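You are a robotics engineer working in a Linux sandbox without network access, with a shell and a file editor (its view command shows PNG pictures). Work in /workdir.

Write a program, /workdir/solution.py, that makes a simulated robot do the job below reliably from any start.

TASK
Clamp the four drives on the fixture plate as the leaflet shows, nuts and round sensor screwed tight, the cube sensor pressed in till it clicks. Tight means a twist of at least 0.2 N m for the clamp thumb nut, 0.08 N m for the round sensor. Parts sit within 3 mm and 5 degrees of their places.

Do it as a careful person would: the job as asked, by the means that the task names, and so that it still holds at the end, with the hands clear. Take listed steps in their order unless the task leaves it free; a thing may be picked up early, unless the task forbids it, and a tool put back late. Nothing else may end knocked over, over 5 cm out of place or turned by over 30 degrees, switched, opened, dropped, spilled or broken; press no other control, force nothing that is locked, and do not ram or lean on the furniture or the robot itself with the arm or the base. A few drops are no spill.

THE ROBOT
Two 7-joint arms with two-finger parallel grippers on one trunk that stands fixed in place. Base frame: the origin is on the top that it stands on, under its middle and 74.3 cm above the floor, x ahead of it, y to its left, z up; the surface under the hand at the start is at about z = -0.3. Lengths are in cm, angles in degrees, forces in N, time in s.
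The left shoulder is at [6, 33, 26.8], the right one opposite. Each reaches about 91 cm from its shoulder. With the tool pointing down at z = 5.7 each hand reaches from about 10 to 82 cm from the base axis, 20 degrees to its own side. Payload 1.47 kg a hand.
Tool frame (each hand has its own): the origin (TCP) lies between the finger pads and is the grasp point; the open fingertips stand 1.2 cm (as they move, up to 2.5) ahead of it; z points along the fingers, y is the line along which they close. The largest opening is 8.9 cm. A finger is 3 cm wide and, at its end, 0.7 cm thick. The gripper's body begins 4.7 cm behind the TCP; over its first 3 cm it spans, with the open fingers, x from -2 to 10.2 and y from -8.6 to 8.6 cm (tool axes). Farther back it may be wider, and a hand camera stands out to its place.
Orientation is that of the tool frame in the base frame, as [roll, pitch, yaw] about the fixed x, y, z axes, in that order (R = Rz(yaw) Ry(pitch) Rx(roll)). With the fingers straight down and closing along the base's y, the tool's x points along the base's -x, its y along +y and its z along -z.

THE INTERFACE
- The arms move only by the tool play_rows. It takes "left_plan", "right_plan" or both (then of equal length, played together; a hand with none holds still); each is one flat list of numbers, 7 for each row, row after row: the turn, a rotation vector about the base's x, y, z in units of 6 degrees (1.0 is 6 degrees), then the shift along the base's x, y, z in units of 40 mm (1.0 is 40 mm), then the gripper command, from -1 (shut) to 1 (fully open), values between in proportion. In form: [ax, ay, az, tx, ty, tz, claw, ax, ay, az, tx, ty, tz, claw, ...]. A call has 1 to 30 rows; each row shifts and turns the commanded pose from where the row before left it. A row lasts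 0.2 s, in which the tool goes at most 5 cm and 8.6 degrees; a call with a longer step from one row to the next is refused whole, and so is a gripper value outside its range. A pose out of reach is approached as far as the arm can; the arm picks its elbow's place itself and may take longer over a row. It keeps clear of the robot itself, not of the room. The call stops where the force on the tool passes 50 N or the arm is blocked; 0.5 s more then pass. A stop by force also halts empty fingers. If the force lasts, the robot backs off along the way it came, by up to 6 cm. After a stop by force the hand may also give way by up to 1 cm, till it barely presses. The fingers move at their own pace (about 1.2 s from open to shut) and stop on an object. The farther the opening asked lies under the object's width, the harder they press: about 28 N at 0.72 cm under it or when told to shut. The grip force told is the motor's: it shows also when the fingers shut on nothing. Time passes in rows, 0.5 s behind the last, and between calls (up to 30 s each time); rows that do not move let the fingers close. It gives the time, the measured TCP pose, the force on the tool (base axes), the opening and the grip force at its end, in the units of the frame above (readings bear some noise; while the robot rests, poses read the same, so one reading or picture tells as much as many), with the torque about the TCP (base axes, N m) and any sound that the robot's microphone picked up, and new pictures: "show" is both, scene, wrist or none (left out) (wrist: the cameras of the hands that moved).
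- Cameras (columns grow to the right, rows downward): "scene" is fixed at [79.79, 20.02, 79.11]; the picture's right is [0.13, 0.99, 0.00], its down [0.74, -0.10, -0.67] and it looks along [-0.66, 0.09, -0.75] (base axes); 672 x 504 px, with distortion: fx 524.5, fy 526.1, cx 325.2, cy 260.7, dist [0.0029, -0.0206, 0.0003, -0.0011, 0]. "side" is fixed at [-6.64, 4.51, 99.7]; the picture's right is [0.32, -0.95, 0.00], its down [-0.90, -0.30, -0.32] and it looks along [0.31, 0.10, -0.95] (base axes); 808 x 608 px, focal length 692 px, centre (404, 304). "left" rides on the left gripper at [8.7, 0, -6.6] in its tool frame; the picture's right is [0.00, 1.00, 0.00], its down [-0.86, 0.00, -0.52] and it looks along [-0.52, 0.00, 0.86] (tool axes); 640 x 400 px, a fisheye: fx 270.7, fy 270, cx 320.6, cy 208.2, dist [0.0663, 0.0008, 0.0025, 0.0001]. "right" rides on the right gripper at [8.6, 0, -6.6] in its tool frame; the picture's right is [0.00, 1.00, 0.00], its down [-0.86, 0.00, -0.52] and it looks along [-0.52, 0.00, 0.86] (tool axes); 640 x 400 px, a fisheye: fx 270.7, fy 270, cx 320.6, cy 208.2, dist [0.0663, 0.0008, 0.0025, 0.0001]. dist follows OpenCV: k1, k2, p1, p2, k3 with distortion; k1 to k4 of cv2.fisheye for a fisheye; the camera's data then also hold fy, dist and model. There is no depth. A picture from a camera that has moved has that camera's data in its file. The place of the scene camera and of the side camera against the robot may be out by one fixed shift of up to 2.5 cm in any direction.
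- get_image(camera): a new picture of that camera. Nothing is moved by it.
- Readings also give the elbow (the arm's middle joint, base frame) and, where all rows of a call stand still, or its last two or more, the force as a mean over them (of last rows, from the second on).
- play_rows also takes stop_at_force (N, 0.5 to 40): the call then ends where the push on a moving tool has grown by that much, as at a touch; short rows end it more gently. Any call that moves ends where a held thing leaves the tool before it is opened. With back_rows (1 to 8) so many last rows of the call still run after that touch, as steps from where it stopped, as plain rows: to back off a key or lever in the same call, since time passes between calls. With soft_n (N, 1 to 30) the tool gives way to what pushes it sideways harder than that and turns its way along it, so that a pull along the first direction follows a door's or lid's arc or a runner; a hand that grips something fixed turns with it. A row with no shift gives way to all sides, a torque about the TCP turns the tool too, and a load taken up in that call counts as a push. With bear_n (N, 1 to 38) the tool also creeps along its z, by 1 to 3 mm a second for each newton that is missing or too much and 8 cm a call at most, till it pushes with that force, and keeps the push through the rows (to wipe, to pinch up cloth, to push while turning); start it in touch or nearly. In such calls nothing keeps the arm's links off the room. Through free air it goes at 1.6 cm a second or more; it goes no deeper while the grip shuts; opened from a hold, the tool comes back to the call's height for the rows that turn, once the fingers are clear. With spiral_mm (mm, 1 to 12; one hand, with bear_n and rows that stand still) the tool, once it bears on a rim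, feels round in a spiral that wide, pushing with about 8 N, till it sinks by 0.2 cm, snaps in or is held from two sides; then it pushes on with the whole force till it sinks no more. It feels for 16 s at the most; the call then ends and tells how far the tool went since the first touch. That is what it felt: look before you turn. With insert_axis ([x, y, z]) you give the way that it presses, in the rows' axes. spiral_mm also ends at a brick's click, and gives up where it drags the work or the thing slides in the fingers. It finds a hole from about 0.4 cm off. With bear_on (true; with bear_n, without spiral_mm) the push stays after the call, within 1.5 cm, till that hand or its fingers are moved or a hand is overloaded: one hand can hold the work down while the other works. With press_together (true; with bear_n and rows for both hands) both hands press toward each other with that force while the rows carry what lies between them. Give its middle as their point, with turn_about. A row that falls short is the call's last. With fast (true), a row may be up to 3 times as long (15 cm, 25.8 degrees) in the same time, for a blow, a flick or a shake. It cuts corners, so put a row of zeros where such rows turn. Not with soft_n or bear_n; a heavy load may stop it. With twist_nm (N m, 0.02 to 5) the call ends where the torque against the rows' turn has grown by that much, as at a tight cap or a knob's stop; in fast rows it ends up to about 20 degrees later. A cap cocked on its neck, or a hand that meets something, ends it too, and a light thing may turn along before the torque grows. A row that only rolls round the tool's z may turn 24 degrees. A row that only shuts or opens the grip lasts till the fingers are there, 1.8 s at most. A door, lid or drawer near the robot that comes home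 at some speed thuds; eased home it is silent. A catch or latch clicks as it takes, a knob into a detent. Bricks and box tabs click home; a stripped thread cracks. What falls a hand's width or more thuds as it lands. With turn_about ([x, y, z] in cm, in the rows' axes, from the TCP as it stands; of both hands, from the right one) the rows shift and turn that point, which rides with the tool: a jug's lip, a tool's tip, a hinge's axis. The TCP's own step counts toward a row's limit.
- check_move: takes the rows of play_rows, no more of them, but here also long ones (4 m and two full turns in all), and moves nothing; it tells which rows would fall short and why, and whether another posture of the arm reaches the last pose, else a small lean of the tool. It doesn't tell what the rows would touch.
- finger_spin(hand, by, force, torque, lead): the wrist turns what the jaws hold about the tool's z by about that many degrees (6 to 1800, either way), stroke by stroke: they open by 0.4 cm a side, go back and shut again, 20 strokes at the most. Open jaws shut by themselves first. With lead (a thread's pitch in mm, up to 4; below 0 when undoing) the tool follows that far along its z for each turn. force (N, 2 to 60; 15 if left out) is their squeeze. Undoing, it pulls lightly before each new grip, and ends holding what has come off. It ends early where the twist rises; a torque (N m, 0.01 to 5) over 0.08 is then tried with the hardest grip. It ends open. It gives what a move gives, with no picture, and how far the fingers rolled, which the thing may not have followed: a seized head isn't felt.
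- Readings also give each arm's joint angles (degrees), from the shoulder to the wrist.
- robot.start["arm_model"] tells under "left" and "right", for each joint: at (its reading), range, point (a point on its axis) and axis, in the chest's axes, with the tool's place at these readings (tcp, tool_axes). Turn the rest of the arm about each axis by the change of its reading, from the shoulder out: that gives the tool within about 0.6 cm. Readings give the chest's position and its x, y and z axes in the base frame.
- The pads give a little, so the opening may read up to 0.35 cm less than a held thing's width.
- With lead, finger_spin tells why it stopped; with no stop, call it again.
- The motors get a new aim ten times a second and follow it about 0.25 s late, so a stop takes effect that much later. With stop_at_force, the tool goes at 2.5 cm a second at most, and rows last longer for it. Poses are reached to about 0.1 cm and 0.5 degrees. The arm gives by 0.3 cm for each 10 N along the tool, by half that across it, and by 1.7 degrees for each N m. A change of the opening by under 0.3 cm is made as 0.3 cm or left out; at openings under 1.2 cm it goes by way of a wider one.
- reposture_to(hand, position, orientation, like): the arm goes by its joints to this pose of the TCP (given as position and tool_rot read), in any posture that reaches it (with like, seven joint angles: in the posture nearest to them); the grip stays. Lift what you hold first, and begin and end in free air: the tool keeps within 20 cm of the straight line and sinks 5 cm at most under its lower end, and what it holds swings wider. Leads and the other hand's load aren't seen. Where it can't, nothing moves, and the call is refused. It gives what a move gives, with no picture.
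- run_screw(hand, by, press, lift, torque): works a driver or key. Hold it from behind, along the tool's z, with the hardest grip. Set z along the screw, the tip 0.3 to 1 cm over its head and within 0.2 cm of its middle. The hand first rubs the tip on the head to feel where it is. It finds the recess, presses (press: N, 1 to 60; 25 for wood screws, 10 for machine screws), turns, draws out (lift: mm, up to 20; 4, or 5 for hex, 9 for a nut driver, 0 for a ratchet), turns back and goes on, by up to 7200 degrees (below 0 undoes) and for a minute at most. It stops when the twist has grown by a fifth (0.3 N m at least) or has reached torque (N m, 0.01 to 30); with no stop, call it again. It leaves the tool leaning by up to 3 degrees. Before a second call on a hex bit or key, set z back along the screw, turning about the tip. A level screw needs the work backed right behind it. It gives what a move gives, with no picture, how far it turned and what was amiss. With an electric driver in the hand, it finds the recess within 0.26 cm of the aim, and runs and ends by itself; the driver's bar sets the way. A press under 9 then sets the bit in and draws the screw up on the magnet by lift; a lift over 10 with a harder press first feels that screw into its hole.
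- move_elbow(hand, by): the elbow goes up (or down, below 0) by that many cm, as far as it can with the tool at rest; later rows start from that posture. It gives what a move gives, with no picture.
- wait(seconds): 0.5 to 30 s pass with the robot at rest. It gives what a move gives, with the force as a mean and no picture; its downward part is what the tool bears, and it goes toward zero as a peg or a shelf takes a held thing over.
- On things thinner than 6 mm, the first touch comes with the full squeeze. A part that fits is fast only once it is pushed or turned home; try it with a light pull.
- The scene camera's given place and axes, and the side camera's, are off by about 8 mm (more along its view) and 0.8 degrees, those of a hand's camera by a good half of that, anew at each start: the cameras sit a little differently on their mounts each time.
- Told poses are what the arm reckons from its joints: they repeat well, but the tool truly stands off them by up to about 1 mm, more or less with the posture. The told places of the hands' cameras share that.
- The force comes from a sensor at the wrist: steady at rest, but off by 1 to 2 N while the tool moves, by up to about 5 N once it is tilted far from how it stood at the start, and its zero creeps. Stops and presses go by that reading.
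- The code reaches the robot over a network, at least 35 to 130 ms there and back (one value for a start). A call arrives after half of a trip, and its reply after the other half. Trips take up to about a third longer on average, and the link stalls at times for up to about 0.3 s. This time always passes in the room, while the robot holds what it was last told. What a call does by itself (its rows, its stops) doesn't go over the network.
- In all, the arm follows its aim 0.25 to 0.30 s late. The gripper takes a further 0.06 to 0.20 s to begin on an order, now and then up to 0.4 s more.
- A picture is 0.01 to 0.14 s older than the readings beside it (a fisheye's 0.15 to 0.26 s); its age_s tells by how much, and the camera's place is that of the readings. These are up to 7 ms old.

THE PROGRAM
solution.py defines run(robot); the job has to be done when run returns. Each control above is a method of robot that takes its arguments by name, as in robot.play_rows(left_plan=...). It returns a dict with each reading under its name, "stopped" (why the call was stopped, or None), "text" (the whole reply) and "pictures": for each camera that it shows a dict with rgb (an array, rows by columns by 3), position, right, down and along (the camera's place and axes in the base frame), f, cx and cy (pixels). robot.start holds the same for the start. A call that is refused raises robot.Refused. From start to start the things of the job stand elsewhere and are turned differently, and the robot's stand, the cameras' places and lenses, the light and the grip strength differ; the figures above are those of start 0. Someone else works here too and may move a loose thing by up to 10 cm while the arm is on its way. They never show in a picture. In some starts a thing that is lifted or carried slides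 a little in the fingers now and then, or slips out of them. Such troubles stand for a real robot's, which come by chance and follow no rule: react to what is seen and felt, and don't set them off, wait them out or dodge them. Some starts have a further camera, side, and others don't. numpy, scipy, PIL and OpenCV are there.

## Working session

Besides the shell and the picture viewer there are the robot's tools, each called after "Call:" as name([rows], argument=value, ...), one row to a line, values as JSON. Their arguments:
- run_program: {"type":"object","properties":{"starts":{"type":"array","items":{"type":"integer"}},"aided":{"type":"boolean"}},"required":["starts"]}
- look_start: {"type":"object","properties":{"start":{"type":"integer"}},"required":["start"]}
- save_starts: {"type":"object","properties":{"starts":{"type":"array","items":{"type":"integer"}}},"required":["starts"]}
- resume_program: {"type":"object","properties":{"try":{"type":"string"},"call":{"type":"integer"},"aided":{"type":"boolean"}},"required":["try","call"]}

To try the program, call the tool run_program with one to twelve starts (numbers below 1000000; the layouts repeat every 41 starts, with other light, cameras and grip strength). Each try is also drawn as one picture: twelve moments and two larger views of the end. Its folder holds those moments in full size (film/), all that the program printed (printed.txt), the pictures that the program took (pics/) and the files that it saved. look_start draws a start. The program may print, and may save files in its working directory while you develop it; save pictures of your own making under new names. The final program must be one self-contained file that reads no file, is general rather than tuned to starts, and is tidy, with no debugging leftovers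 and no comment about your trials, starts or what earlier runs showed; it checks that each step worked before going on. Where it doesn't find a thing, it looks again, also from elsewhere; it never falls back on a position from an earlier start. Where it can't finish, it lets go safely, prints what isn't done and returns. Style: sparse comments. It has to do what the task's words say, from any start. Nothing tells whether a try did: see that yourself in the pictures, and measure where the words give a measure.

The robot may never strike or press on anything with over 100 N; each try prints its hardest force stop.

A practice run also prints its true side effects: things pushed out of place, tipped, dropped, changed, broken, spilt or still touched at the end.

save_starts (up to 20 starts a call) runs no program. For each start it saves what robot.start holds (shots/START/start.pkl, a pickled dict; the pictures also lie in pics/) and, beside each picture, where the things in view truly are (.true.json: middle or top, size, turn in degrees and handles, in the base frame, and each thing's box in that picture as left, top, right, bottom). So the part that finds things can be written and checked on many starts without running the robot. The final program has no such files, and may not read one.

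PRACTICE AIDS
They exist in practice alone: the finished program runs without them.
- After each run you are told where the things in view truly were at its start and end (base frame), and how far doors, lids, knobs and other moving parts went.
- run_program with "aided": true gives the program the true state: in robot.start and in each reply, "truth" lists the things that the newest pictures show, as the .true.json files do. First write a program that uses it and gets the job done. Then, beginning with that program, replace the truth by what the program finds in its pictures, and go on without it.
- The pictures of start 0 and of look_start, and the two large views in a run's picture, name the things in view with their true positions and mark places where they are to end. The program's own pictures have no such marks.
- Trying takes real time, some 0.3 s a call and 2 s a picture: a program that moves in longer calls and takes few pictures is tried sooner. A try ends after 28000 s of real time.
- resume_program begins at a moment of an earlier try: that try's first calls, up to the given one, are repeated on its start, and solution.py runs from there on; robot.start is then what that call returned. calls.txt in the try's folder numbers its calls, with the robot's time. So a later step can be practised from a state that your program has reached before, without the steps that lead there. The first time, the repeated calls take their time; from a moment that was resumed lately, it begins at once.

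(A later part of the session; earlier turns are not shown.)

```bash
cd /workdir && cat src/h_finding.py src/m_looking.py
```

```text
from g_motion import *  #dev


# ---------------------------------------------------------------- finding things

LAYER = 0.6
# Each kind's telling paint, the least score of a true fit, and the sides that can face up, the usual one first.
LOOKS = {
    "plate": ("pale", 0.35, [Z]),
    "board": ("dark", 0.45, [Z]),
    "rack": ("dark", 0.35, [Z]),
    "full board": ("dark", 0.4, [Z]),
    "full rack": ("blue", 0.25, [Z]),
    "comb": ("cream", 0.35, [Z, Y, -Y, -Z, X, -X]),
    "bar": ("pale", 0.36, [Z, -Z, Y, X]),
    "sleeve": ("black", 0.24, [Z, X]),
    "nut": ("brass", 0.35, [Z, -Z, X]),
    "round": ("maroon", 0.3, [unit((0, 1, -0.05)), Z]),
    "cube": ("purple", 0.3, [X, Z]),
    **{colour: ("brass" if colour == "yellow" else colour, 0.25, [Z, X, -X, Y, -Y]) for colour in DRIVES},
}
# Turns after which a part looks nearly the same.
DOUBLES = {
    "cube": [turn(X, 90), turn(X, 180), turn(X, 270), turn(Y, 90), turn(Y, 270)],
    **dict.fromkeys(("comb",) + DRIVES, [turn(axis, 180) for axis in (X, Y, Z)]),
    **dict.fromkeys(("round", "nut", "bar"), [turn(Y, 180)]),
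    **dict.fromkeys(("plate", "full board", "full rack"), [turn(Z, 180)]),
}


def likeness(part, fit):
    """1 or more where a fit shows the part. Shadows are as black as a sleeve; an upright round sensor shows little."""
    share, upright = fit.score / LOOKS[part.kind][1], abs(fit.pose[2, 2]) > 0.94
    if part.kind == "sleeve":
        return min(share, fit.edges / (0.42 if upright else 0.56))
    return share * (2.7 if part.kind == "round" and upright else 1)


def confirms(part, fit):
    """Where a part is expected, clear edges make up for colours dulled by shade or glare."""
    if part.kind == "plate":
        return fit.edges > 0.45 or fit.edges > 0.3 and fit.paint > 0.45
    if part.kind == "bar" and abs(fit.pose[2, 0]) > 0.9:
        return fit.edges > 0.34
    return likeness(part, fit) > (0.5 if fit.edges > 0.4 else 1)


def resting(shape, up):
    """The shape's pose with this side up, over the origin and touching z = 0."""
    T = pose(R=Rotation.align_vectors([Z], [up])[0].as_matrix()) @ pose(-shape.centre)
    return shift(z=-apply(T, shape.corners)[:, 2].min()) @ T


def on_grid(level):
    return np.dstack([GRID, np.full(GRID.shape[:2], level)])


class Census:
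    """For points over the bench, the share of some views in which they show each paint."""

    def __init__(self, views, world):
        self.views, self.world, self.level = views, world, world.level
        self.sights, self.shares = {}, {}

    def sight(self, layer):
        if layer not in self.sights:
            P, self.sights[layer] = on_grid(self.level + layer * LAYER), []
            for view in self.views:
                pixels = view.project(P)
                weight = view.lookup(view.open_area, pixels) * view.frames(pixels) * np.minimum(40 / norm(P - view.eye), 1.3) ** 3
                self.sights[layer].append((np.float32(pixels), np.float32(weight)))
        return self.sights[layer]

    def share(self, paint, layer):
        if (paint, layer) not in self.shares:
            sights = self.sight(layer)
            shown = sum(view.lookup(view.masks[paint], pixels) * weight for view, (pixels, weight) in zip(self.views, sights))
            self.shares[paint, layer] = shown / (sum(weight for _, weight in sights) + 0.3)
        return self.shares[paint, layer]

    def guesses(self, part, up, base, area, count):
        """The poses, with this side up at this height, at which the colours suit a part best."""
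        shape, paint, rng = part.shape, LOOKS[part.kind][0], np.random.default_rng(0)
        T = shift(z=base) @ resting(shape, up)
        P, N, colours = apply(T, shape.skin), shape.skin_normals @ T[:3, :3].T, shape.skin_paints
        upper = (N[:, 2] > 0.5) | (P[:, 2] > max(base + 3, P[:, 2].max() - 1.5))
        inside = [(P[i], colours[i]) for i in rng.permutation(np.flatnonzero(upper & np.isin(colours, list(self.views[0].masks))))[:70]]
        top = P[colours == paint, 2].max()
        ring = (P + 0.8 * N)[(np.abs(N[:, 2]) < 0.5) & (P[:, 2] <= top)]
        if part.kind == "round" and up[2] > 0.5:
            # Slanted views show an upright band in front of the foot of its axis.
            inside, top = [((base + z) * Z, colour) for z, colour in ((0, paint), (LAYER, paint), (3, "olive"))], base
        ring = ring[body_distance(apply(inv(T), ring) - shape.centre, shape.half, shape.is_round) > 0.5]
        ring = rng.permutation(ring) * [1, 1, 0] + top * Z
        side = np.round(np.arctan2(*(ring[:, :2] / np.abs(ring[:, :2]).max(0)).T) / (np.pi / 2)) % 4

        likely = ndimage.maximum_filter(self.share(paint, round(top / LAYER)), 4 * int(shape.half.max()) + 3)
        cells = np.argwhere(area & (likely > min(0.35, 0.6 * likely[area].max(initial=0))))
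        yaws = np.arange(0, 360, 7.5 if np.ptp(P[:, :2]) > 5 else 22.5)

        def shown(point, its_paint):
            padded = np.pad(self.share(its_paint, round(point[2] / LAYER)), 40)
            steps, stride = np.round((spin(2, np.radians(yaws)) @ point)[:, :2] / CELL).astype(int), [padded.shape[1], 1]
            return padded.ravel()[((cells + 40) @ stride)[:, None] + steps @ stride]

        beside = [np.mean([shown(p, paint) for p in ring[side == k][:12]], 0) for k in set(side)]
        scores = sum(shown(*probe) for probe in inside) / len(inside) - 0.4 * (np.mean(beside, 0) + np.max(beside, 0))
        found = []
        while len(found) < count and scores.max(initial=0) > 0.08:
            i, k = np.unravel_index(scores.argmax(), scores.shape)
            found.append((scores[i, k], flat(*GRID[tuple(cells[i])], self.level, yaws[k]) @ T))
            alike = (np.abs(wrap(yaws - yaws[k], 180)) < 35) | (shape.is_round and abs(up[2]) > 0.5)
            scores[np.ix_(norm(cells - cells[i]) * CELL < max(1.5, 0.5 * shape.half.max()), alike)] = 0
        return found

    def likely_poses(self, part, ups, bases, near):
        world, shape = self.world, part.shape
        area = ndimage.binary_dilation(world.bench if world.bare is None else world.bare > 0, iterations=3)
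        area &= world.robot_distance(on_grid(self.level + 1)) > 0
        if near is not None:
            area &= norm(GRID - near[:2]) < 22
        for twin in world.placed([part]):
            if twin.kind == part.kind:
                area &= norm(GRID - twin.centre[:2]) > 1.5
        guesses = []
        for base in bases:
            cells = np.argwhere(area)[world.part_distance(on_grid(self.level + base)[area], [part]) < (0.7 if base else np.inf)]
            for up in ups:
                middle = on_grid(self.level + base)[tuple(cells.T)] + apply(resting(shape, up), shape.centre)
                free = np.zeros_like(area)
                in_holder = up[2] > 0.5 and base == HOLDER_FLOORS.get(part.kind)
                free[tuple(cells.T)] = (world.part_distance(middle, [part]) > shape.half.min() - 0.7) | in_holder
                guesses += self.guesses(part, up, base, free, 2 if base else 5)
        guesses.sort(key=lambda guess: -guess[0])
        self.note = [round(float(g[0]), 2) for g in guesses[:3]], [], None  #dev
        poses = [T for score, T in guesses[:6 if len(ups) == 1 else 24] if score > 0.35 * guesses[0][0]]
        return [A for T in poses for A in doubles(part, T) if part.kind == "round" or tilt_of(inv(T) @ A) < 1]

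    def find(self, part, ups, bases, near=None):
        """Looks for a part on the given sides and heights; sets its pose and tells whether it was found."""
        world, shape, others, size = self.world, part.shape, self.world.around(part), part.shape.half.max()

        def merit(fit):
            return likeness(part, fit) * min(1, fit.evidence / (30 * size))

        def ranked(poses):
            spread = leeway(0.3, 0.3, 8 / size, min(10, 20 / size))
            fits = (Fit(best_views(self.views, shape, T, others, 4), shape, T, spread, others) for T in poses)
            return sorted((f for f in fits if f.evidence > 15), key=merit, reverse=True)

        fits = ranked(self.likely_poses(part, ups, bases, near))
        if len(ups) > 1:
            fits += ranked([A @ about(shape.centre, turn(axis, angle)) for fit in fits[:3] for A in doubles(part, fit.pose)[:4]
                            for axis in (X, Y, Z) if abs(A[2, :3] @ axis) < 0.7 for angle in (-26, -13, 13, 26)])
        best = max((f for f in fits if world.supports(part, f.pose)), key=merit, default=None)
        self.fits = [f for f in fits if world.supports(part, f.pose)]  #dev
        if not best:
            return False
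        best = settle_double(best_views(self.views, shape, best.pose, others, 7), part, best.pose, others)
        self.note = self.note[0], sorted(round(float(f.score), 2) for f in self.fits)[:-6:-1], best  #dev
        if likeness(part, best) < 1 or not world.supports(part, best.pose):
            # The likeliest place on the whole bench is worth a closer look.
            if near is None and likeness(part, best) > 0.6:
                part.last_seen = apply(best.pose, shape.centre)
            return False
        if part.kind == "plate" and world.clutter is None:
            world.level = best.pose[2, 3]
        part.lay(world.settled(part, best.pose))
        return True


def best_views(views, shape, T, others, count):
    P = apply(T, shape.skin[::len(shape.skin) // 40])
    worth = [view.sees(P, others).mean() / norm(view.eye - P.mean(0)) ** 2 for view in views]
    return [views[i] for i in np.argsort(worth)[::-1][:count]]


def pin_tint(views, shape, T, others):
    """How brassy the pictures are where a sensor in this pose has its pin."""
    pin, tints = np.array([[0, 0, 2 * shape.half[2] - 0.25]]), []
    for view in views:
        if view.sees(apply(T, pin), others)[0] and not shape.solids[0].hides(pin, apply(inv(T), view.eye))[0]:
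            r, g, b = np.log(view.lookup(view.image, view.project(apply(T, pin[0]))) + 8)
            tints.append((r + g) / 2 - b + 0.2)
    return np.sum(tints) / (len(tints) + 0.5)


def marks_seen(views, shape, T, others):
    """How far the pictures lack a drive's own colour where, in this pose, it has its label and its connector."""
    total = 0.0
    for view, (mark, normal) in itertools.product(views, zip(shape.solids[1:], (-X, Y))):
        P = apply(T, mark.centre + 0.4 * (np.r_[mark.low, mark.high] - mark.centre))
        facing = unit(view.eye - P[0]) @ T[:3, :3] @ normal
        if facing > 0.2:
            total += facing * np.mean(view.sees(P, others) * (0.5 - view.lookup(view.masks[shape.solids[0].paint], view.project(P))))
    return total


def doubles(part, T):
    pivot = part.shape.solids[0].centre if part.kind == "cube" else part.shape.centre
    return [T] + [T @ about(pivot, double) for double in DOUBLES.get(part.kind, [])]


def settle_double(views, part, T, others):
    """The fit at the right one of the poses in which a part looks nearly the same."""
    shape = part.shape
    spread = leeway(0.12, 0.12, 4 / shape.half.max(), 4 / shape.half.max())

    def merit(A):
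        if part.kind == "cube":
            return pin_tint(views, shape, A, others)
        if part.kind in DRIVES:
            return marks_seen(views, shape, A, others) + 0.3 * A[2, 2] + 0.04 * (A is T)
        if part.kind == "plate":
            return Fit(views, BOSS_SHAPE, A, leeway(0.05, 0.05, 0.1, 0.1), others).edges
        return Fit(views, shape, A, spread, others).total

    settle_double.note = sorted(round(merit(A), 2) for A in doubles(part, T))[::-1][:2]  #dev
    return Fit(views, shape, max(doubles(part, T), key=merit), spread, others)


def bench_seen(census):
    """The cells that show the bench or a known part on it."""
    world = census.world
    shown = ndimage.binary_opening(census.share("bench", 0) > 0.22, iterations=2)
    patches, _ = ndimage.label(shown | (world.part_distance(on_grid(world.level + 0.3)) < 0.8))
    sure = ndimage.binary_erosion(census.share("bench", 0) > 0.7, iterations=4)
    return np.isin(patches, patches[sure])


def outline_bench(census):
    seen = bench_seen(census)
    outline = cv2.convexHull(np.int32(np.argwhere(seen)[:, ::-1]))
    bench = census.world.bench = cv2.fillConvexPoly(np.zeros(seen.shape, np.uint8), outline, 1) > 0
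    census.world.inland = (ndimage.distance_transform_edt(bench) - ndimage.distance_transform_edt(~bench)) * CELL


def map_bench(census):
    """Notes where the leaflets and unknown things stand, and where the bench is bare."""
    world, seen = census.world, bench_seen(census)
    far = GRID[..., 0] > LEAFLET_NEAREST
    behind = far & (np.cumsum(seen[::-1], 0)[::-1] == 0) & (GRID[..., 1] < GRID[seen & far, 1].max())
    behind = ndimage.binary_opening(behind, np.ones((1, 15)))
    world.leaflets = ndimage.distance_transform_edt(~behind, (CELL * np.cos(LEAFLET_LEAN), CELL)) - CELL / 2
    strange = world.bench & ~seen & (world.leaflets > 1) & (world.robot_distance(on_grid(world.level)) > 1)
    strange = ndimage.binary_opening(strange, np.ones((9, 9)))
    world.clutter = ndimage.distance_transform_edt(~strange) * CELL - CELL / 2
    world.bare = ndimage.distance_transform_edt(np.pad(world.bench & ~strange & ~behind, 1))[1:-1, 1:-1] * CELL
from k_grasps import *  #dev


# ---------------------------------------------------------------- the leaflet's steps

FASTENED = ("round", "nut", "cube")


class Step:
    """A part, its seat on another part, the ways round that it fits, and how far over the seat it meets its guide."""

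    def __init__(self, part, base, seat, ways, entry):
        self.part, self.base, self.entry = part, base, entry
        self.seats = [seat @ turn(Z, way) for way in ways]
        self.fastened = part.kind not in FASTENED
        self.hunches, self.sweep = [], 0

    def misfit(self):
        """How far the part is beside its seat, over it, and turned from it."""
        places = [inv(self.base.pose @ seat) @ self.part.pose for seat in self.seats]
        angle = tilt_of(places[0]) if self.part.shape.is_round else min(gap(np.eye(4), T)[1] for T in places)
        return norm(places[0][:2, 3]), places[0][2, 3], angle

    def sits(self, height=0.3):
        aside, over, angle = self.misfit()
        return aside < 0.3 and -0.4 < over < (0.5 if self.part.kind == "cube" and self.fastened else height) and angle < 5


def leaflet_steps(plate):
    bar, pairs = Part("bar", "clamp bar"), (("first", -1), ("second", 1))
    return [
        Step(Part("round", "round sensor"), plate, shift(*BOSS, BOSS_TOP), range(0, 360, 10), BOSS_STUD_TOP - BOSS_TOP),
        *(Step(Part("comb", f"{nth} comb"), plate, flat(0, side * POCKET_Y, POCKET_FLOOR, 90 + 90 * side), [0], RIM_TOP - POCKET_FLOOR)
          for nth, side in pairs),
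        *(Step(Part(colour, f"{colour} drive"), plate, shift(x, 0, POCKET_FLOOR + SLOT_FLOOR), [0], 3 - SLOT_FLOOR)
          for colour, x in zip(DRIVES, SLOTS)),
        *(Step(Part("sleeve", f"{nth} sleeve"), plate, shift(side * STUD_X, 0, SLEEVE_SEAT), ANY_WAY, STUD_TOP - SLEEVE_SEAT)
          for nth, side in pairs),
        Step(bar, plate, shift(z=BAR_SEAT), (0, 180), STUD_TOP - BAR_SEAT),
        *(Step(Part("nut", f"{nth} thumb nut"), plate, shift(side * STUD_X, 0, BAR_SEAT + BAR_THICKNESS), ANY_WAY,
               STUD_TOP - BAR_SEAT - BAR_THICKNESS) for nth, side in pairs),
        Step(Part("cube", "cube sensor"), bar, shift(z=BAR_THICKNESS), (0, 90, 180, 270), CLIP_TOP - BAR_THICKNESS),
    ]


# ---------------------------------------------------------------- keeping track of the parts

# Where each camera goes for the first look round: x, y, z, heading, lean.
SURVEY = {
    "right": [(26, -12, 36, 10, 12), (26, -4, 36, -70, 14), (45, -8, 36, 180, 5), (34, 12, 34, 120, 8), (22, 2, 34, 60, 14)],
    "left": [(28, 60, 38, 10, 12), (33, 44, 38, -85, 14), (46, 40, 38, 180, 5), (44, 16, 36, 160, 5), (32, 16, 36, 80, 14),
             (24, 8, 36, -10, 12)],
}


def camera_pose(x, y, z, heading, lean):
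    return flat(x, y, z, heading) @ DOWN @ turn(Y, lean) @ shift(-8.6, 0, 6.5)


class Scout:
    """Finds the parts, and finds them again when they are not where they were."""

    def __init__(self, world, hands, plate):
        self.world, self.hands, self.plate = world, hands, plate
        self.built, self.assembly = [], plate.shape

    def build_in(self, step):
        """From now on a part goes along with the plate, and helps to show where that is."""
        part = step.part
        part.lay(min((step.base.pose @ seat for seat in step.seats), key=lambda T: gap(T, part.pose)[1]))
        self.built.append(part)
        if part.kind not in FASTENED:
            self.assembly = Shape(self.assembly.solids + [s.moved(inv(self.plate.pose) @ part.pose) for s in part.shape.solids], 0.25)

    def tour(self):
        views = []
        for name, stations in SURVEY.items():
            hand = next(hand for hand in self.hands if hand.name == name)
            for station in stations:
                with contextlib.suppress(NoWay):
                    hand.travel([camera_pose(*station)])
                    views.append(self.open_look(hand))
        return views

    @staticmethod
    def open_look(hand):
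        if not hand.load and hand.asked < FULL_OPENING:
            hand.grip(FULL_OPENING)
        return hand.look()

    def circle(self, point, count=4):
        """Views of a place from several sides."""
        def stations(hand):
            found = []
            for heading in range(-180, 180, 45):
                out = turn(Z, heading)[:2, 0]
                poses = (camera_pose(*(point[:2] - radius * out), self.world.level + 27, heading, 6) for radius in (15, 10, 4))
                poses = (raised(T, self.world, hand.load, hand.held) for T in poses)
                found += itertools.islice((T for T in poses if hand.postures([T])[1].min(initial=np.inf) < 8), 1)
            return hand, found

        loaded = [hand for hand in self.hands if hand.load]
        hand, poses = max(map(stations, loaded or self.hands), key=lambda option: min(len(option[1]), 6))
        poses = [poses[i] for i in sorted({i * len(poses) // count for i in range(count * bool(poses))})]
        views = []
        while poses:
            nearest = int(np.argmin([np.abs(hand.postures([T])[0][0] - hand.joints).max() for T in poses]))
            with contextlib.suppress(NoWay):
                hand.travel([poses.pop(nearest)])
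                views.append(self.open_look(hand))
        return views

    def survey(self):
        world, views = self.world, self.tour()
        calibrate(views)
        outline_bench(Census(views, world))
        end = GRID[world.bench, 1].max()
        if end > 55:
            views += self.circle(np.array([28, end - 13]))
        census = Census(views, world)
        outline_bench(census)
        if not census.find(self.plate, [Z], [0.0]):
            self.locate(self.plate)
        census = Census(views, world)
        for kind, stock in STOCK.items():
            full, holder = Part(f"full {kind}", kind), Part(kind, kind)
            world.parts.append(holder)
            if census.find(full, [Z], [0.0]):
                holder.lay(full.pose)
                for item, place in stock:
                    next(p for p in world.parts if p.kind == item and p.pose is None).lay(full.pose @ place)
        for part in sorted(world.parts, key=lambda p: -p.shape.half.max()):
            if part.pose is None and not census.find(part, LOOKS[part.kind][2][:1], [0.0, BOARD_TOP]):
                census.find(part, LOOKS[part.kind][2], ANY_FLOOR)
        map_bench(census)

    def fit(self, part, views, T, aside, up=0.0):
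        size, up = part.shape.half.max(), max(up, 0.005 if is_level(T) else 0.08)
        tilt = min(4.0, 30 * up / size)
        shape, others = part.shape, self.world.around(part) + [view.load for view in views[-1:] if view.load]
        if part is self.plate:
            shape, others = self.assembly, [other for other in others if other[0] not in self.built]
        spread = leeway(aside, up, tilt, min(8.0, 50 * aside / size))
        return Fit(best_views(views, part.shape, T, others, 4), shape, T, spread, others)

    def follow(self, part, views, aside, up=0.0):
        """Refines a resting part's pose; tells whether the views show it there."""
        fit = self.fit(part, views, part.pose, aside, up)
        if fit.evidence < 6 or not confirms(part, fit):
            return False
        self.move(part, fit.pose)
        return True

    def move(self, part, T):
        """Notes a new pose; what is built on the plate goes along with it."""
        T = self.world.settled(part, T)
        for rider in self.built if part is self.plate else []:
            rider.lay(T @ inv(part.pose) @ rider.pose)
        part.lay(T)

    def review(self, sought, views, near, hunches):
        """Checks the loose parts round a place, and searches the views for those that are gone."""
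        world, gone = self.world, {}
        for part in world.parts:
            loose = part not in self.built and part.pose is not None
            if part is sought or loose and (near is None or norm((part.centre - near)[:2]) < 16):
                poses = [T for T in [part.pose] + (hunches if part is sought else []) if T is not None]
                best = max((self.fit(part, views, T, 0.25, 0.3 * (part is sought)) for T in poses),
                           key=lambda fit: likeness(part, fit), default=None)
                if best and best.evidence > 15 and confirms(part, best):
                    self.move(part, best.pose)
                elif part is sought or best.evidence > 40:
                    gone[part], part.pose = part.pose, None
        census = Census(views, world)
        for part, old in sorted(gone.items(), key=lambda item: -item[0].shape.half.max()):
            found = census.find(part, LOOKS[part.kind][2], ANY_FLOOR, None if near is None else part.last_seen)
            if part is self.plate and old is not None:
                new, part.pose = part.pose, old
                self.move(part, new if found else old)
            gone[part] = found
        if gone.get(sought, True) and sought is not self.plate:
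            sought.lay(settle_double(views, sought, sought.pose, world.around(sought)).pose)
        return gone.get(sought, True)

    def locate(self, part, hunches=()):
        """Looks for a part round where it was last seen, then all over the bench."""
        near = part.last_seen
        if near is not None:
            views = self.circle(near)
            if len(views) > 1 and self.review(part, views, near, list(hunches)):
                return
        if any(hand.load for hand in self.hands) or not self.review(part, self.tour(), None, list(hunches)):
            raise Trouble(f"the {part.name} is not to be seen")

    def sight_load(self, hand, view):
        """Refines how the held part sits between the pads, where it can slide down and pivot."""
        shape, T, axes = hand.load.shape, view.tool @ hand.held, view.tool[:3, :3]
        slides = [about(view.tool[:3, 3], turn(axes[:, 1], angle)) @ pose(drop * axes @ hand.sag)
                  for drop in (0, 0.3, 0.6, 0.85) for angle in (0, -4.5, 4.5)]
        steady = Fit([view], shape, T, leeway((0.06, 0.03), 0.01, (0.1, 0.4), 0.2, axes))
        slid = [Fit([view], shape, slide @ T, leeway((0.06, 0.03), 0.08, (0.1, 0.7), 0.2, axes)) for slide in slides]
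        best = max([steady] + slid, key=lambda fit: fit.firmness + fit.score + 0.12 * (fit is steady) - gap(T, fit.pose)[1] / 50)
        self.note = steady, best, best is not steady  #dev
        if best.edges < 0.4:
            best = Fit([view], shape, T, leeway((0.35, 0.02), 0.35, (0.2, 7), 0.2, axes))
        if best.edges > 0.4:
            hand.held = inv(view.tool) @ best.pose
```

```bash
cd /workdir && cat src/n_job.py; cat runs/034_start47/log.txt | tail -8 | cut -c1-200; ls runs/034_start47/pics | wc -l; cat dev_log.py
```

```text
from m_looking import *  #dev


# ---------------------------------------------------------------- doing the job

# Where a seat may be from where it is seen: along the pads, across them, and turned (as a shift of the part's ends).
SEAT_ERRORS = np.stack(np.mgrid[-15:16, -15:16, -4:5], -1) / 30
# Torque, lead in mm, most turns.
THREADS = {"round": (0.12, 0.6, 7), "nut": (0.3, 1.1, 11)}
MOST_PUSH = 44.0
SEEN_END_ON = ("comb",) + DRIVES


def likeliest_seat(touches, lever):
    """The seat error that best explains where, and how high up on a rim or its chamfer, a part has touched."""
    errors = np.abs(SEAT_ERRORS[..., None, :] - touches[:, :3])
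    away = np.maximum(errors[..., 0], errors[..., 1] + errors[..., 2])
    heights = np.clip(touches[:, 3] - np.median(touches[:, 3]), -0.3, 0.3)
    odds = (1 + norm(SEAT_ERRORS / (0.26, 0.26, 1.1 * lever)) ** 2) ** -3 * np.prod(1 - 0.85 * np.exp(-(away / 0.09) ** 4), -1)
    odds *= sum(np.exp(-200 * len(touches) * np.var(heights - np.minimum(away, chamfer), -1)) for chamfer in (0, 0.15, 0.3))
    return SEAT_ERRORS.reshape(-1, 3)[ndimage.gaussian_filter(odds, 1.5, mode="constant").argmax()]


class Job:
    def __init__(self, robot):
        self.world, readings = World(), dict(robot.start)
        self.hands = left, right = [Hand(robot, name, readings, self.world) for name in HANDS]
        left.other, right.other = right, left
        self.plate = Part("plate", "fixture plate")
        self.steps = leaflet_steps(self.plate)
        self.world.parts += [self.plate] + [step.part for step in self.steps]
        self.scout = Scout(self.world, self.hands, self.plate)
        self.towed = False

    def above(self, hand, T):
        return raised(T, self.world, hand.load, hand.held)

    def withdraw(self, hand):
        """Rises from the work; an empty hand first slackens its fingers."""
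        high = self.above(hand, hand.aim)
        if gap(high, hand.aim)[0] > 0.1:
            if not hand.load and hand.asked < hand.opening - 0.2:
                hand.grip(hand.opening + 0.7)
            hand.line(high, 8)

    def reach(self, hand, part, grasp):
        """Follows a part by sight till the fingers hold it."""
        def hover():
            return raised(part.pose @ grasp.tool, self.world, part, inv(grasp.tool))

        hand.grip(grasp.opening)
        hand.travel([hover(), part.pose @ grasp.tool])
        views = [hand.look()]
        if not self.scout.follow(part, views, 0.25):
            raise Trouble(f"the {part.name} is no longer where it was")
        out = part.pose[:3, :3] @ side_up(part.pose)
        near = pose(4 * out) @ part.pose @ grasp.tool
        if not hand.feel(near):
            raise Trouble(f"something is in the way of the {part.name}")
        views.append(hand.look())
        before = part.centre
        if not self.scout.follow(part, views[1:], 0.25) or norm(part.centre - before) > 0.3:
            raise Trouble(f"the {part.name} is no longer where it was")
        self.scout.follow(part, views, 0.08)
        T = part.pose @ grasp.tool
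        if not hand.feel(T) and gap(hand.pose, T)[0] > 0.3:
            raise Trouble(f"the fingers do not get round the {part.name}")
        miss = untwist(inv(hand.pose) @ T) * [1, 0, 1, 0, 1, 0]
        hand.grip(0)
        if abs(hand.opening - grasp.width) > grasp.tolerance:
            raise Trouble(f"the fingers did not close on the {part.name}")
        hand.load, hand.held, hand.load_width = part, twist(miss) @ inv(grasp.tool), hand.opening
        origin, part.pose, hand.sag = part.pose, None, -hand.pose[2, :3]
        return origin

    def lift(self, hand):
        if not hand.feel(shift(z=2.5) @ hand.aim, 38):
            raise Trouble(f"the {hand.load.name} is stuck")
        self.withdraw(hand)

    def bring(self, hand, place, base, entry, sweep=0):
        """Carries the load to just over a place, given on a base part or else in the room; gives the tool's pose for it."""
        part = hand.load

        def target():
            return (base.pose @ place if base else place) @ inv(hand.held)

        def carry():
            hand.travel([self.above(hand, target()), target()] + swings(target(), 1.3 * sweep)[::6])
            return hand.look()

        views = [carry()]
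        if base and not self.scout.follow(self.plate, views, 0.2):
            self.scout.locate(self.plate)
            views = [carry()]
        self.scout.sight_load(hand, views[0])
        if not hand.feel(shift(z=entry + 0.8) @ target()):
            raise Trouble(f"something is in the way of the {part.name}")
        views.append(hand.look())
        self.scout.sight_load(hand, views[1])
        if base and not self.scout.follow(base, views, 0.12 if base is self.plate else 0.05):
            raise Trouble(f"the {base.name} is no longer where it was")
        return target()

    def offer(self, hand, T, entry):
        """Lowers the load till it touches, and tries again a little aside while it only meets the rim."""
        part, threaded = hand.load, entry and hand.load.kind in THREADS
        seat = flat(*(T @ hand.held)[:3, 3], yaw_of(T))
        tool, lever = inv(seat) @ T, np.radians(part.shape.half[:2].max())
        guess, bias, touches = np.zeros(3), np.zeros(3), []
        while len(touches) < (14 if entry else 2):
            x, y, ends = guess + bias
            aimed = seat @ flat(x, y, 0, ends / lever) @ tool
            hand.feel(shift(z=max(hand.aim[2, 3] - T[2, 3], 0)) @ aimed, 8)
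            hand.feel(shift(z=-0.5) @ aimed, 7 if len(touches) > 1 else 4, 2.5 if entry > 5 else 1.5)
            # Once past the rim, it is only rubbing on its guide.
            for force in (9, 12, 15):
                if not threaded and 0.3 < (hand.pose - T)[2, 3] < entry - 0.6:
                    hand.feel(shift(z=-0.2) @ aimed, force, 1.5)
            at = inv(seat) @ hand.pose @ inv(tool)
            touches.append([at[0, 3], at[1, 3], yaw_of(at) * lever, at[2, 3]])
            if threaded:
                hand.line(shift(z=-0.15) @ hand.aim)
            elif at[2, 3] < (min(entry - 0.06, 1.1) if entry else 0.6):
                return
            # A thread that has taken holds the part down.
            if not hand.feel(shift(z=0.6) @ hand.aim, 4 if threaded else 10, 1.5) and threaded and at[2, 3] < entry + 0.3:
                return
            bias -= np.clip(touches[-1][:3] - guess, -0.1, 0.1) * [0.5, 0.5, 0]
            guess = likeliest_seat(np.array(touches), lever)
        raise Trouble(f"the {part.name} does not go into its seat")

    def leave(self, hand, part, opening, on_plate=False):
        """Opens, draws back, and tells whether the part is seen to stay in the pose expected."""
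        hand.grip(opening)
        hand.feel(shift(z=4) @ hand.aim, 8)
        views = [hand.look()]
        self.withdraw(hand)
        if part.kind in SEEN_END_ON:
            views += hand.look_askance()
        if on_plate:
            self.scout.follow(self.plate, views, 0.15)
        return self.scout.follow(part, views, 0.1, 0.2)

    def set_down(self, hand, grasp, place):
        part = hand.load
        entry = 2.0 if part.kind in HOLDER_FLOORS and side_up(place) is Z else 0.0
        self.offer(hand, self.bring(hand, place, None, entry), entry)
        if not self.leave(hand, hand.unload(place), grasp.opening):
            raise Trouble(f"the {part.name} did not stay as it was set down")

    def tow(self, hand, grasp, goal):
        """Slides the plate over the bench by a stud."""
        slide = (goal - self.plate.pose)[:3, 3]
        self.reach(hand, self.plate, grasp)
        self.towed = True
        try:
            hand.feel(pose(slide) @ hand.aim, 20, 1.5)
        finally:
            hand.load = None
            self.plate.lay(self.world.settled(self.plate, hand.aim @ hand.held))
            hand.grip(grasp.opening)
        self.withdraw(hand)
        stud = grasp.tool[:3, 3]
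        self.scout.locate(self.plate, [self.plate.pose @ about(stud, turn(Z, angle)) for angle in range(-18, 19, 3)])

    def drag(self, part, hand, touch, goal):
        """Slides a part that the fingers cannot get round, with the shut fingertips on its top."""
        T = part.pose @ touch.tool
        hand.grip(0)
        hand.travel([raised(T, self.world), T, goal @ touch.tool])
        hand.shunned.append(T)
        if not hand.feel(shift(z=1) @ T) or hand.feel(shift(z=-0.5) @ T, 3, 1.0):
            raise Trouble(f"the fingertips do not meet the {part.name}")
        hand.line(shift(z=-0.2) @ hand.aim)
        hand.feel(goal @ inv(part.pose) @ hand.aim, 15, 1.5)
        self.withdraw(hand)
        self.scout.locate(part, [blend(part.pose, goal, share) for share in (0.5, 0.75, 1)])

    def screw(self, hand, part, sweep):
        """Turns a part till it is tight; the round sensor in single strokes, which keep the hand off the stud."""
        torque, lead, turns = THREADS[part.kind]
        middle, rolled = hand.aim, 0.0
        while rolled < 360 * turns:
            stroke = 1080
            if part.kind == "round":
                stroke = 2 * sweep if rolled else sweep
                if rolled:
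                    hand.line(pose(hand.aim[:3, 3], (middle @ turn(Z, -sweep))[:3, :3]))
            reply = hand.call("finger_spin", hand=hand.name, by=stroke, torque=torque, lead=lead)
            hand.aim, hand.asked = hand.pose, hand.opening
            if reply["stopped"]:
                return "torque asked" in reply["stopped"]
            rolled += max(float(reply.get("fingers rolled", stroke)), 30)
        return False

    def press(self, hand):
        """Pushes ever harder till a click is heard, steering out the side force so that the push stays straight."""
        start, zero = hand.aim, hand.rest()
        for push in np.r_[np.arange(5, MOST_PUSH, 3), [MOST_PUSH] * 3]:
            if clicked(hand) or hand.pose[2, 3] < start[2, 3] - 0.35:
                break
            if not hand.line(pose((hand.rest() - zero - push * Z) * [0.022, 0.022, 0.035]) @ hand.aim):
                break
        hand.line(pose(hand.pose[:3, 3], start[:3, :3]), 3)
        return clicked(hand)

    def seat(self, hand, grasp, step, T):
        part, hand.heard = step.part, ""
        self.offer(hand, T, step.entry)
        hand.unload(T @ hand.held)
        if part.kind in THREADS:
            step.fastened = self.screw(hand, part, step.sweep)
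        elif part.kind == "cube":
            step.fastened = self.press(hand) or self.press_from_above(hand, grasp, part)
        if not (self.leave(hand, part, max(grasp.opening, hand.asked), part.kind in FASTENED) and step.sits()):
            raise Trouble(f"the {part.name} is not seen in its seat")
        if not step.fastened:
            raise Trouble(f"the {part.name} is not fast yet")

    def press_from_above(self, hand, grasp, cube):
        """Presses with the fingertips on the cube's top, to either side of its pin."""
        hand.grip(grasp.opening)
        hand.feel(shift(z=2) @ hand.aim)
        hand.grip(0.9)
        return not hand.feel(shift(z=-2) @ hand.aim, 4, 1.0) and self.press(hand)

    def begin(self, move):
        """Puts the hand that makes a move first in the list."""
        self.hands.sort(key=lambda hand: hand is not move[0])
        return move

    def advance(self, step):
        """Makes the next move that brings a part toward its seat."""
        part, seats = step.part, [step.base.pose @ seat for seat in step.seats]
        started = part.kind in FASTENED and step.sits(step.entry)
        step.sweep = seat_sweep(self.hands, part, [part.pose] if started else seats)
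        if part.kind == "round" and (step.sweep or 0) < 20 and not (started or self.towed):
            move = plan_tow(self.hands, self.plate, part, step.seats)
            if move:
                return self.tow(*self.begin(move))
        if step.sweep is None:
            raise Trouble(f"no hand can get at the seat of the {part.name}")
        move = plan(self.hands, part, [part.pose] if started else seats, step.sweep, not started)
        if not move:
            move = None if started else plan_drag(self.hands, part)
            if not move:
                raise Trouble(f"no hand can get at the {part.name}")
            return self.drag(part, *self.begin(move))
        hand, grasp, goal = self.begin(move)
        seat, at = next((own for own, T in zip(step.seats, seats) if T is goal), None), part.pose
        step.hunches = [at]
        try:
            step.hunches = [self.reach(hand, part, grasp)]
            if started:
                return self.seat(hand, grasp, step, shift(z=seats[0][2, 3] - at[2, 3]) @ hand.aim)
            self.lift(hand)
            at = goal
            if seat is None:
                return self.set_down(hand, grasp, goal)
            self.seat(hand, grasp, step, self.bring(hand, seat, step.base, step.entry, step.sweep))
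        except Trouble:
            hand.shunned.append(at @ grasp.tool)
            self.put_back(hand, grasp, step.hunches[0])
            raise

    def put_back(self, hand, grasp, origin):
        """Frees a hand of its load: where that came from, on a free spot, or at last straight below."""
        if hand.load:
            spots = sorted(bench_goals(self.world, hand.load, side_up(origin)), key=lambda goal: goal[1] + gap(goal[0], origin)[1] / 30)
            places = (T for T, _ in spots if np.isfinite(crowding(self.world, T @ inv(hand.held), grasp, [])))
            for place in [origin, *itertools.islice(places, 4)]:
                if hand.load:
                    with contextlib.suppress(Trouble):
                        self.withdraw(hand)
                        self.set_down(hand, grasp, place)
        self.drop_gently(hand)

    def drop_gently(self, hand):
        if hand.load:
            hand.feel(hand.lowest())
            self.leave(hand, hand.unload(hand.pose @ hand.held), hand.opening + 0.7)

    def do(self, step):
        part, troubles, unsure = step.part, 0, False
        for hand in self.hands:
            hand.shunned = []
        for _ in range(20):
            try:
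                if unsure or part.pose is None:
                    seat = step.base.pose @ step.seats[0]
                    self.scout.locate(part, step.hunches + [seat, shift(z=min(step.entry, 1.0)) @ seat])
                    unsure = False
                if step.fastened and step.sits():
                    return self.scout.build_in(step)
                self.advance(step)
            except Trouble as trouble:
                print(f"Trying again: {trouble}.")
                troubles, unsure = troubles + 1, True
                with contextlib.suppress(NoWay):
                    self.withdraw(self.hands[0])
                if troubles == 5:
                    part.pose = part.last_seen = None
                if troubles > 9:
                    raise
        raise Trouble(f"the {part.name} does not get to its seat")

    def clear_away(self):
        for hand in self.hands:
            for action in (self.drop_gently, self.withdraw, Hand.park):
                with contextlib.suppress(Trouble):
                    action(hand)


def clicked(hand):
    return "snap" in hand.heard or "click" in hand.heard


def run(robot):
    job = Job(robot)
    try:
        job.scout.survey()
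        for step in job.steps:
            job.do(step)
    except Trouble as trouble:
        print(f"Stopping: {trouble}.")
    except Exception as error:
        print(f"Stopping on an error: {error!r}.")
        log(_tb.format_exc())  #dev
    job.clear_away()
    left = [step.part.name for step in job.steps if step.part not in job.scout.built]
    print("Not done: " + ", ".join(left) + "." if left else "The fixture is built.")
   #41 55.5 l repost  p[35.07,60.62,19.14] r[179.9,-6.1,0.0] F[0.2,0.3,0.2] T[-0.04,0.04,0.0] w8.87/0.1 q[-40,-14,-5,139,4,51,-48] d2 
   #44 59.1 l repost  p[27.95,67.77,19.14] r[-180.0,-5.8,90.0] F[0.3,0.2,-0.1] T[-0.04,0.04,0.0] w8.87/0.0 q[-55,-12,-1,137,-4,50,37] d4 
   #47 62.6 l repost  p[20.88,60.6,19.14] r[179.8,-6.0,-179.8] F[0.1,0.6,-0.1] T[-0.08,0.02,0.0] w8.87/0.0 q[-81,-28,22,148,5,62,115] d2 
   #50 69.4 l repost  p[27.99,53.45,19.14] r[179.9,-6.0,-90.0] F[0.1,0.4,0.2] T[-0.05,0.03,0.0] w8.87/0.1 q[-30,-29,-14,149,-3,64,-131] d1 
  find fixture plate True ([0.88, 0.58, 0.58], [0.58, 0.56, 0.12, 0.12, 0.11]) s0.58 4s
  find rack True ([0.57, 0.33, 0.29], [0.62, 0.23, 0.19, 0.08, 0.05]) s0.57 3s
  find board True ([0.85, 0.56, 0.52], [0.71, 0.45, 0.33, 0.28, 0.13]) s0.69 3s
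  find clamp bar True ([0.88, 0.51, 0.47], [0.74, 0.03]) s0.76 7s
38
import time as _time, pickle as _pickle, traceback as _tb
_call = Hand.call
DEV={'n':0,'data':[],'log':open('log.txt','w'),'t0':_time.time(),'truth':[]}
np.set_printoptions(linewidth=200,suppress=True,precision=2)
def log(*a):
    print(*a,file=DEV['log'],flush=True)
def _logged(self, control, **a):
    try: r=_call(self, control, **a)
    except Refusal as e:
        log('   REFUSED',control,e,np.round(a.get('like',0)),np.round(a.get('position',0),1)); raise
    DEV['n']+=1
    if control not in('get_image',):
        L=self.readings;h=self.name
        known=('time_s','chest','left_','right_')
        extra=[l for l in r['text'].split('\n') if not l.startswith(known) and 'joints allow' not in l]
        o={k:v for k,v in a.items() if not k.endswith('plan') and k not in('position','orientation','like','hand','seconds')}
        n=len(a.get(h+'_plan',[]))//7
        if control=='check_move':
            if 'fall short' in r['text']: log('   CHECK',extra)
        elif control!='wait' or extra or DEV.get('all'):
            log(f"   #{DEV['n']} {L['time_s']} {h[0]} {control[:6]}{n or ''} {o or ''} p{L[h+'_position']} r{L[h+'_tool_rot']} F{L[h+'_wrist_force']} T{L[h+'_wrist_torque']} w{L[h+'_gripper_width']}/{L[h+'_gripper_force']}".replace(', ',',').replace("'",''),
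              ('q'+str(np.round(L[h+'_joint angles']).astype(int).tolist()).replace(' ','')+' d%.0f'%np.abs(self.joints-a.get('like',self.joints)).max()) if control in('reposture_to','finger_spin') else '',' | '.join(extra))
    else:
        c=a['camera'];DEV['truth']=r.get('truth') or []
        DEV['data'].append(dict(n=DEV['n'],tag=DEV.get('tag'),hand=self.name,camera=c,pic={k:v for k,v in r['pictures'][c].items() if k!='rgb'},tool=self.pose,opening=self.opening,
             q={k.name:k.joints for k in (self,self.other)},truth=r.get('truth'),load=self.load and self.load.name,held=self.held,mount=self.mount,gains=self.gains,level=self.world.level,
             parts={p.name:(p.kind,None if p.pose is None else p.pose.copy()) for p in self.world.parts}))
    return r
Hand.call=_logged
def dump():
    _pickle.dump(DEV['data'],open('views.pkl','wb'))
    if 'job' in DEV:
        J=DEV['job'];W=J.world
        _pickle.dump(DEV.get('states',[]),open('states.pkl','wb'))
def snapshot(tag):
    J=DEV['job'];W=J.world
    DEV.setdefault('states',[]).append(dict(n=DEV['n'],tag=tag,level=W.level,maps=(W.leaflets,W.bench,W.clutter,W.bare),parts=[(p.kind,p.name,p.pose,p.last_seen) for p in W.parts],
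        hands=[(h.name,h.mount,h.gains,h.aim,h.asked) for h in J.hands],steps=[(s.part in J.scout.built,s.fastened) for s in J.steps]))
def off(part,T):
    c=[t for t in DEV['truth'] if TRUE_KINDS.get(t['name'])==part.kind]
    if T is None or not c: return '-'
    m=apply(T,part.shape.centre);t=min(c,key=lambda t:norm(m-t['centre']))
    return 'off%s yaw%.1f tilt%.1f/%s'%(m-t['centre']+(part.kind=='board')*.8*Z,wrap(yaw_of(T)-t['yaw'],180),tilt_of(T),t['tilt'])
def patch(owner,name,after,before=None):
    f=owner[name] if isinstance(owner,dict) else getattr(owner,name)
    def g(*a,**k):
        t=_time.process_time()
        if before: before(*a,**k)
        r=f(*a,**k);DEV['dt']=_time.process_time()-t
        try: after(r,*a,**k)
        except Exception: log(_tb.format_exc())
        return r
    owner.__setitem__(name,g) if isinstance(owner,dict) else setattr(owner,name,g)
def _surveyed(r,self):
    DEV['truth']=[t for d in DEV['data'] for t in d['truth'] or []]
    log('SURVEY level %.2f cpu %.0f'%(self.world.level,DEV['dt']))
    for p in self.world.parts: log('  s',p.name,None if p.pose is None else p.centre,off(p,p.pose))
patch(Scout,'survey',_surveyed)
patch(Scout,'fit',lambda f,self,part,views,T,aside,up=.08:log('  fit v%d'%(len(DEV['data'])-1),part.name,len(views),aside,'e%.2f p%.2f s%.2f n%.0f'%(f.edges,f.paint,f.score,f.evidence),'moved',apply(f.pose,part.shape.centre)-apply(T,part.shape.centre),off(part,f.pose)))
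def _sl(r,self,hand,view):
    c,w,slid=self.note;T=view.tool@hand.held
    log('  load v%d'%(len(DEV['data'])-1),'close e%.2f n%.0f wide e%.2f'%(c.edges,c.evidence,w.edges),'SLID' if slid else '','by',apply(hand.held,hand.load.shape.centre)-apply(DEV['held'],hand.load.shape.centre),'%.1f'%gap(hand.held,DEV['held'])[1],off(hand.load,T))
patch(Scout,'sight_load',_sl,lambda self,hand,view:DEV.update(held=hand.held))
patch(Scout,'locate',lambda r,self,part,*a:log('LOCATED',part.name,part.centre,off(part,part.pose)),lambda self,part,*a:log('LOCATE',part.name))
patch(Census,'find',lambda r,self,part,*a:log('  find',part.name,r,self.note[:2],self.note[2] and 's%.2f'%self.note[2].score,'%.0fs'%DEV['dt']))
def _plan(r,hands,part,seats,sweep,ahead=True):
    if ahead: log('PLAN',part.name,'sweep',sweep,r and (r[0].name,'cost %.1f'%r[1].cost,'open %.2f'%r[1].opening,'seat' if any(r[2] is s for s in seats) else 'bench',r[2][:3,3]),'%.0fs'%DEV['dt'])
patch(globals(),'plan',_plan)
def _do(self,step):
    DEV['tag']=step.part.name;log('STEP',step.part.name,'call',DEV['n'],'t',self.hands[0].readings['time_s']);snapshot(step.part.name);dump()
patch(Job,'do',lambda r,self,step:log('DONE',step.part.name,DEV.get('misfit')),_do)
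patch(Step,'sits',lambda r,self,*a:DEV.update(misfit=np.array(self.misfit())))
patch(Job,'offer',lambda r,self,hand,T,entry:log('  offered',(hand.pose-T)[:3,3]),lambda self,hand,T,entry:log('  offer',T[:3,3]))
patch(Job,'__init__',lambda r,self,robot:DEV.update(job=self))
patch(Trouble,'__init__',lambda r,self,*a:isinstance(self,Refusal) or log('TROUBLE',*a))
_run=run
def run(robot):
    try: _run(robot)
    except Exception as e: log(_tb.format_exc());print('CRASH',repr(e)[:100])
    finally: log('END t',DEV['job'].hands[0].readings['time_s'],'real %.0f'%(_time.time()-DEV['t0']));dump()
```

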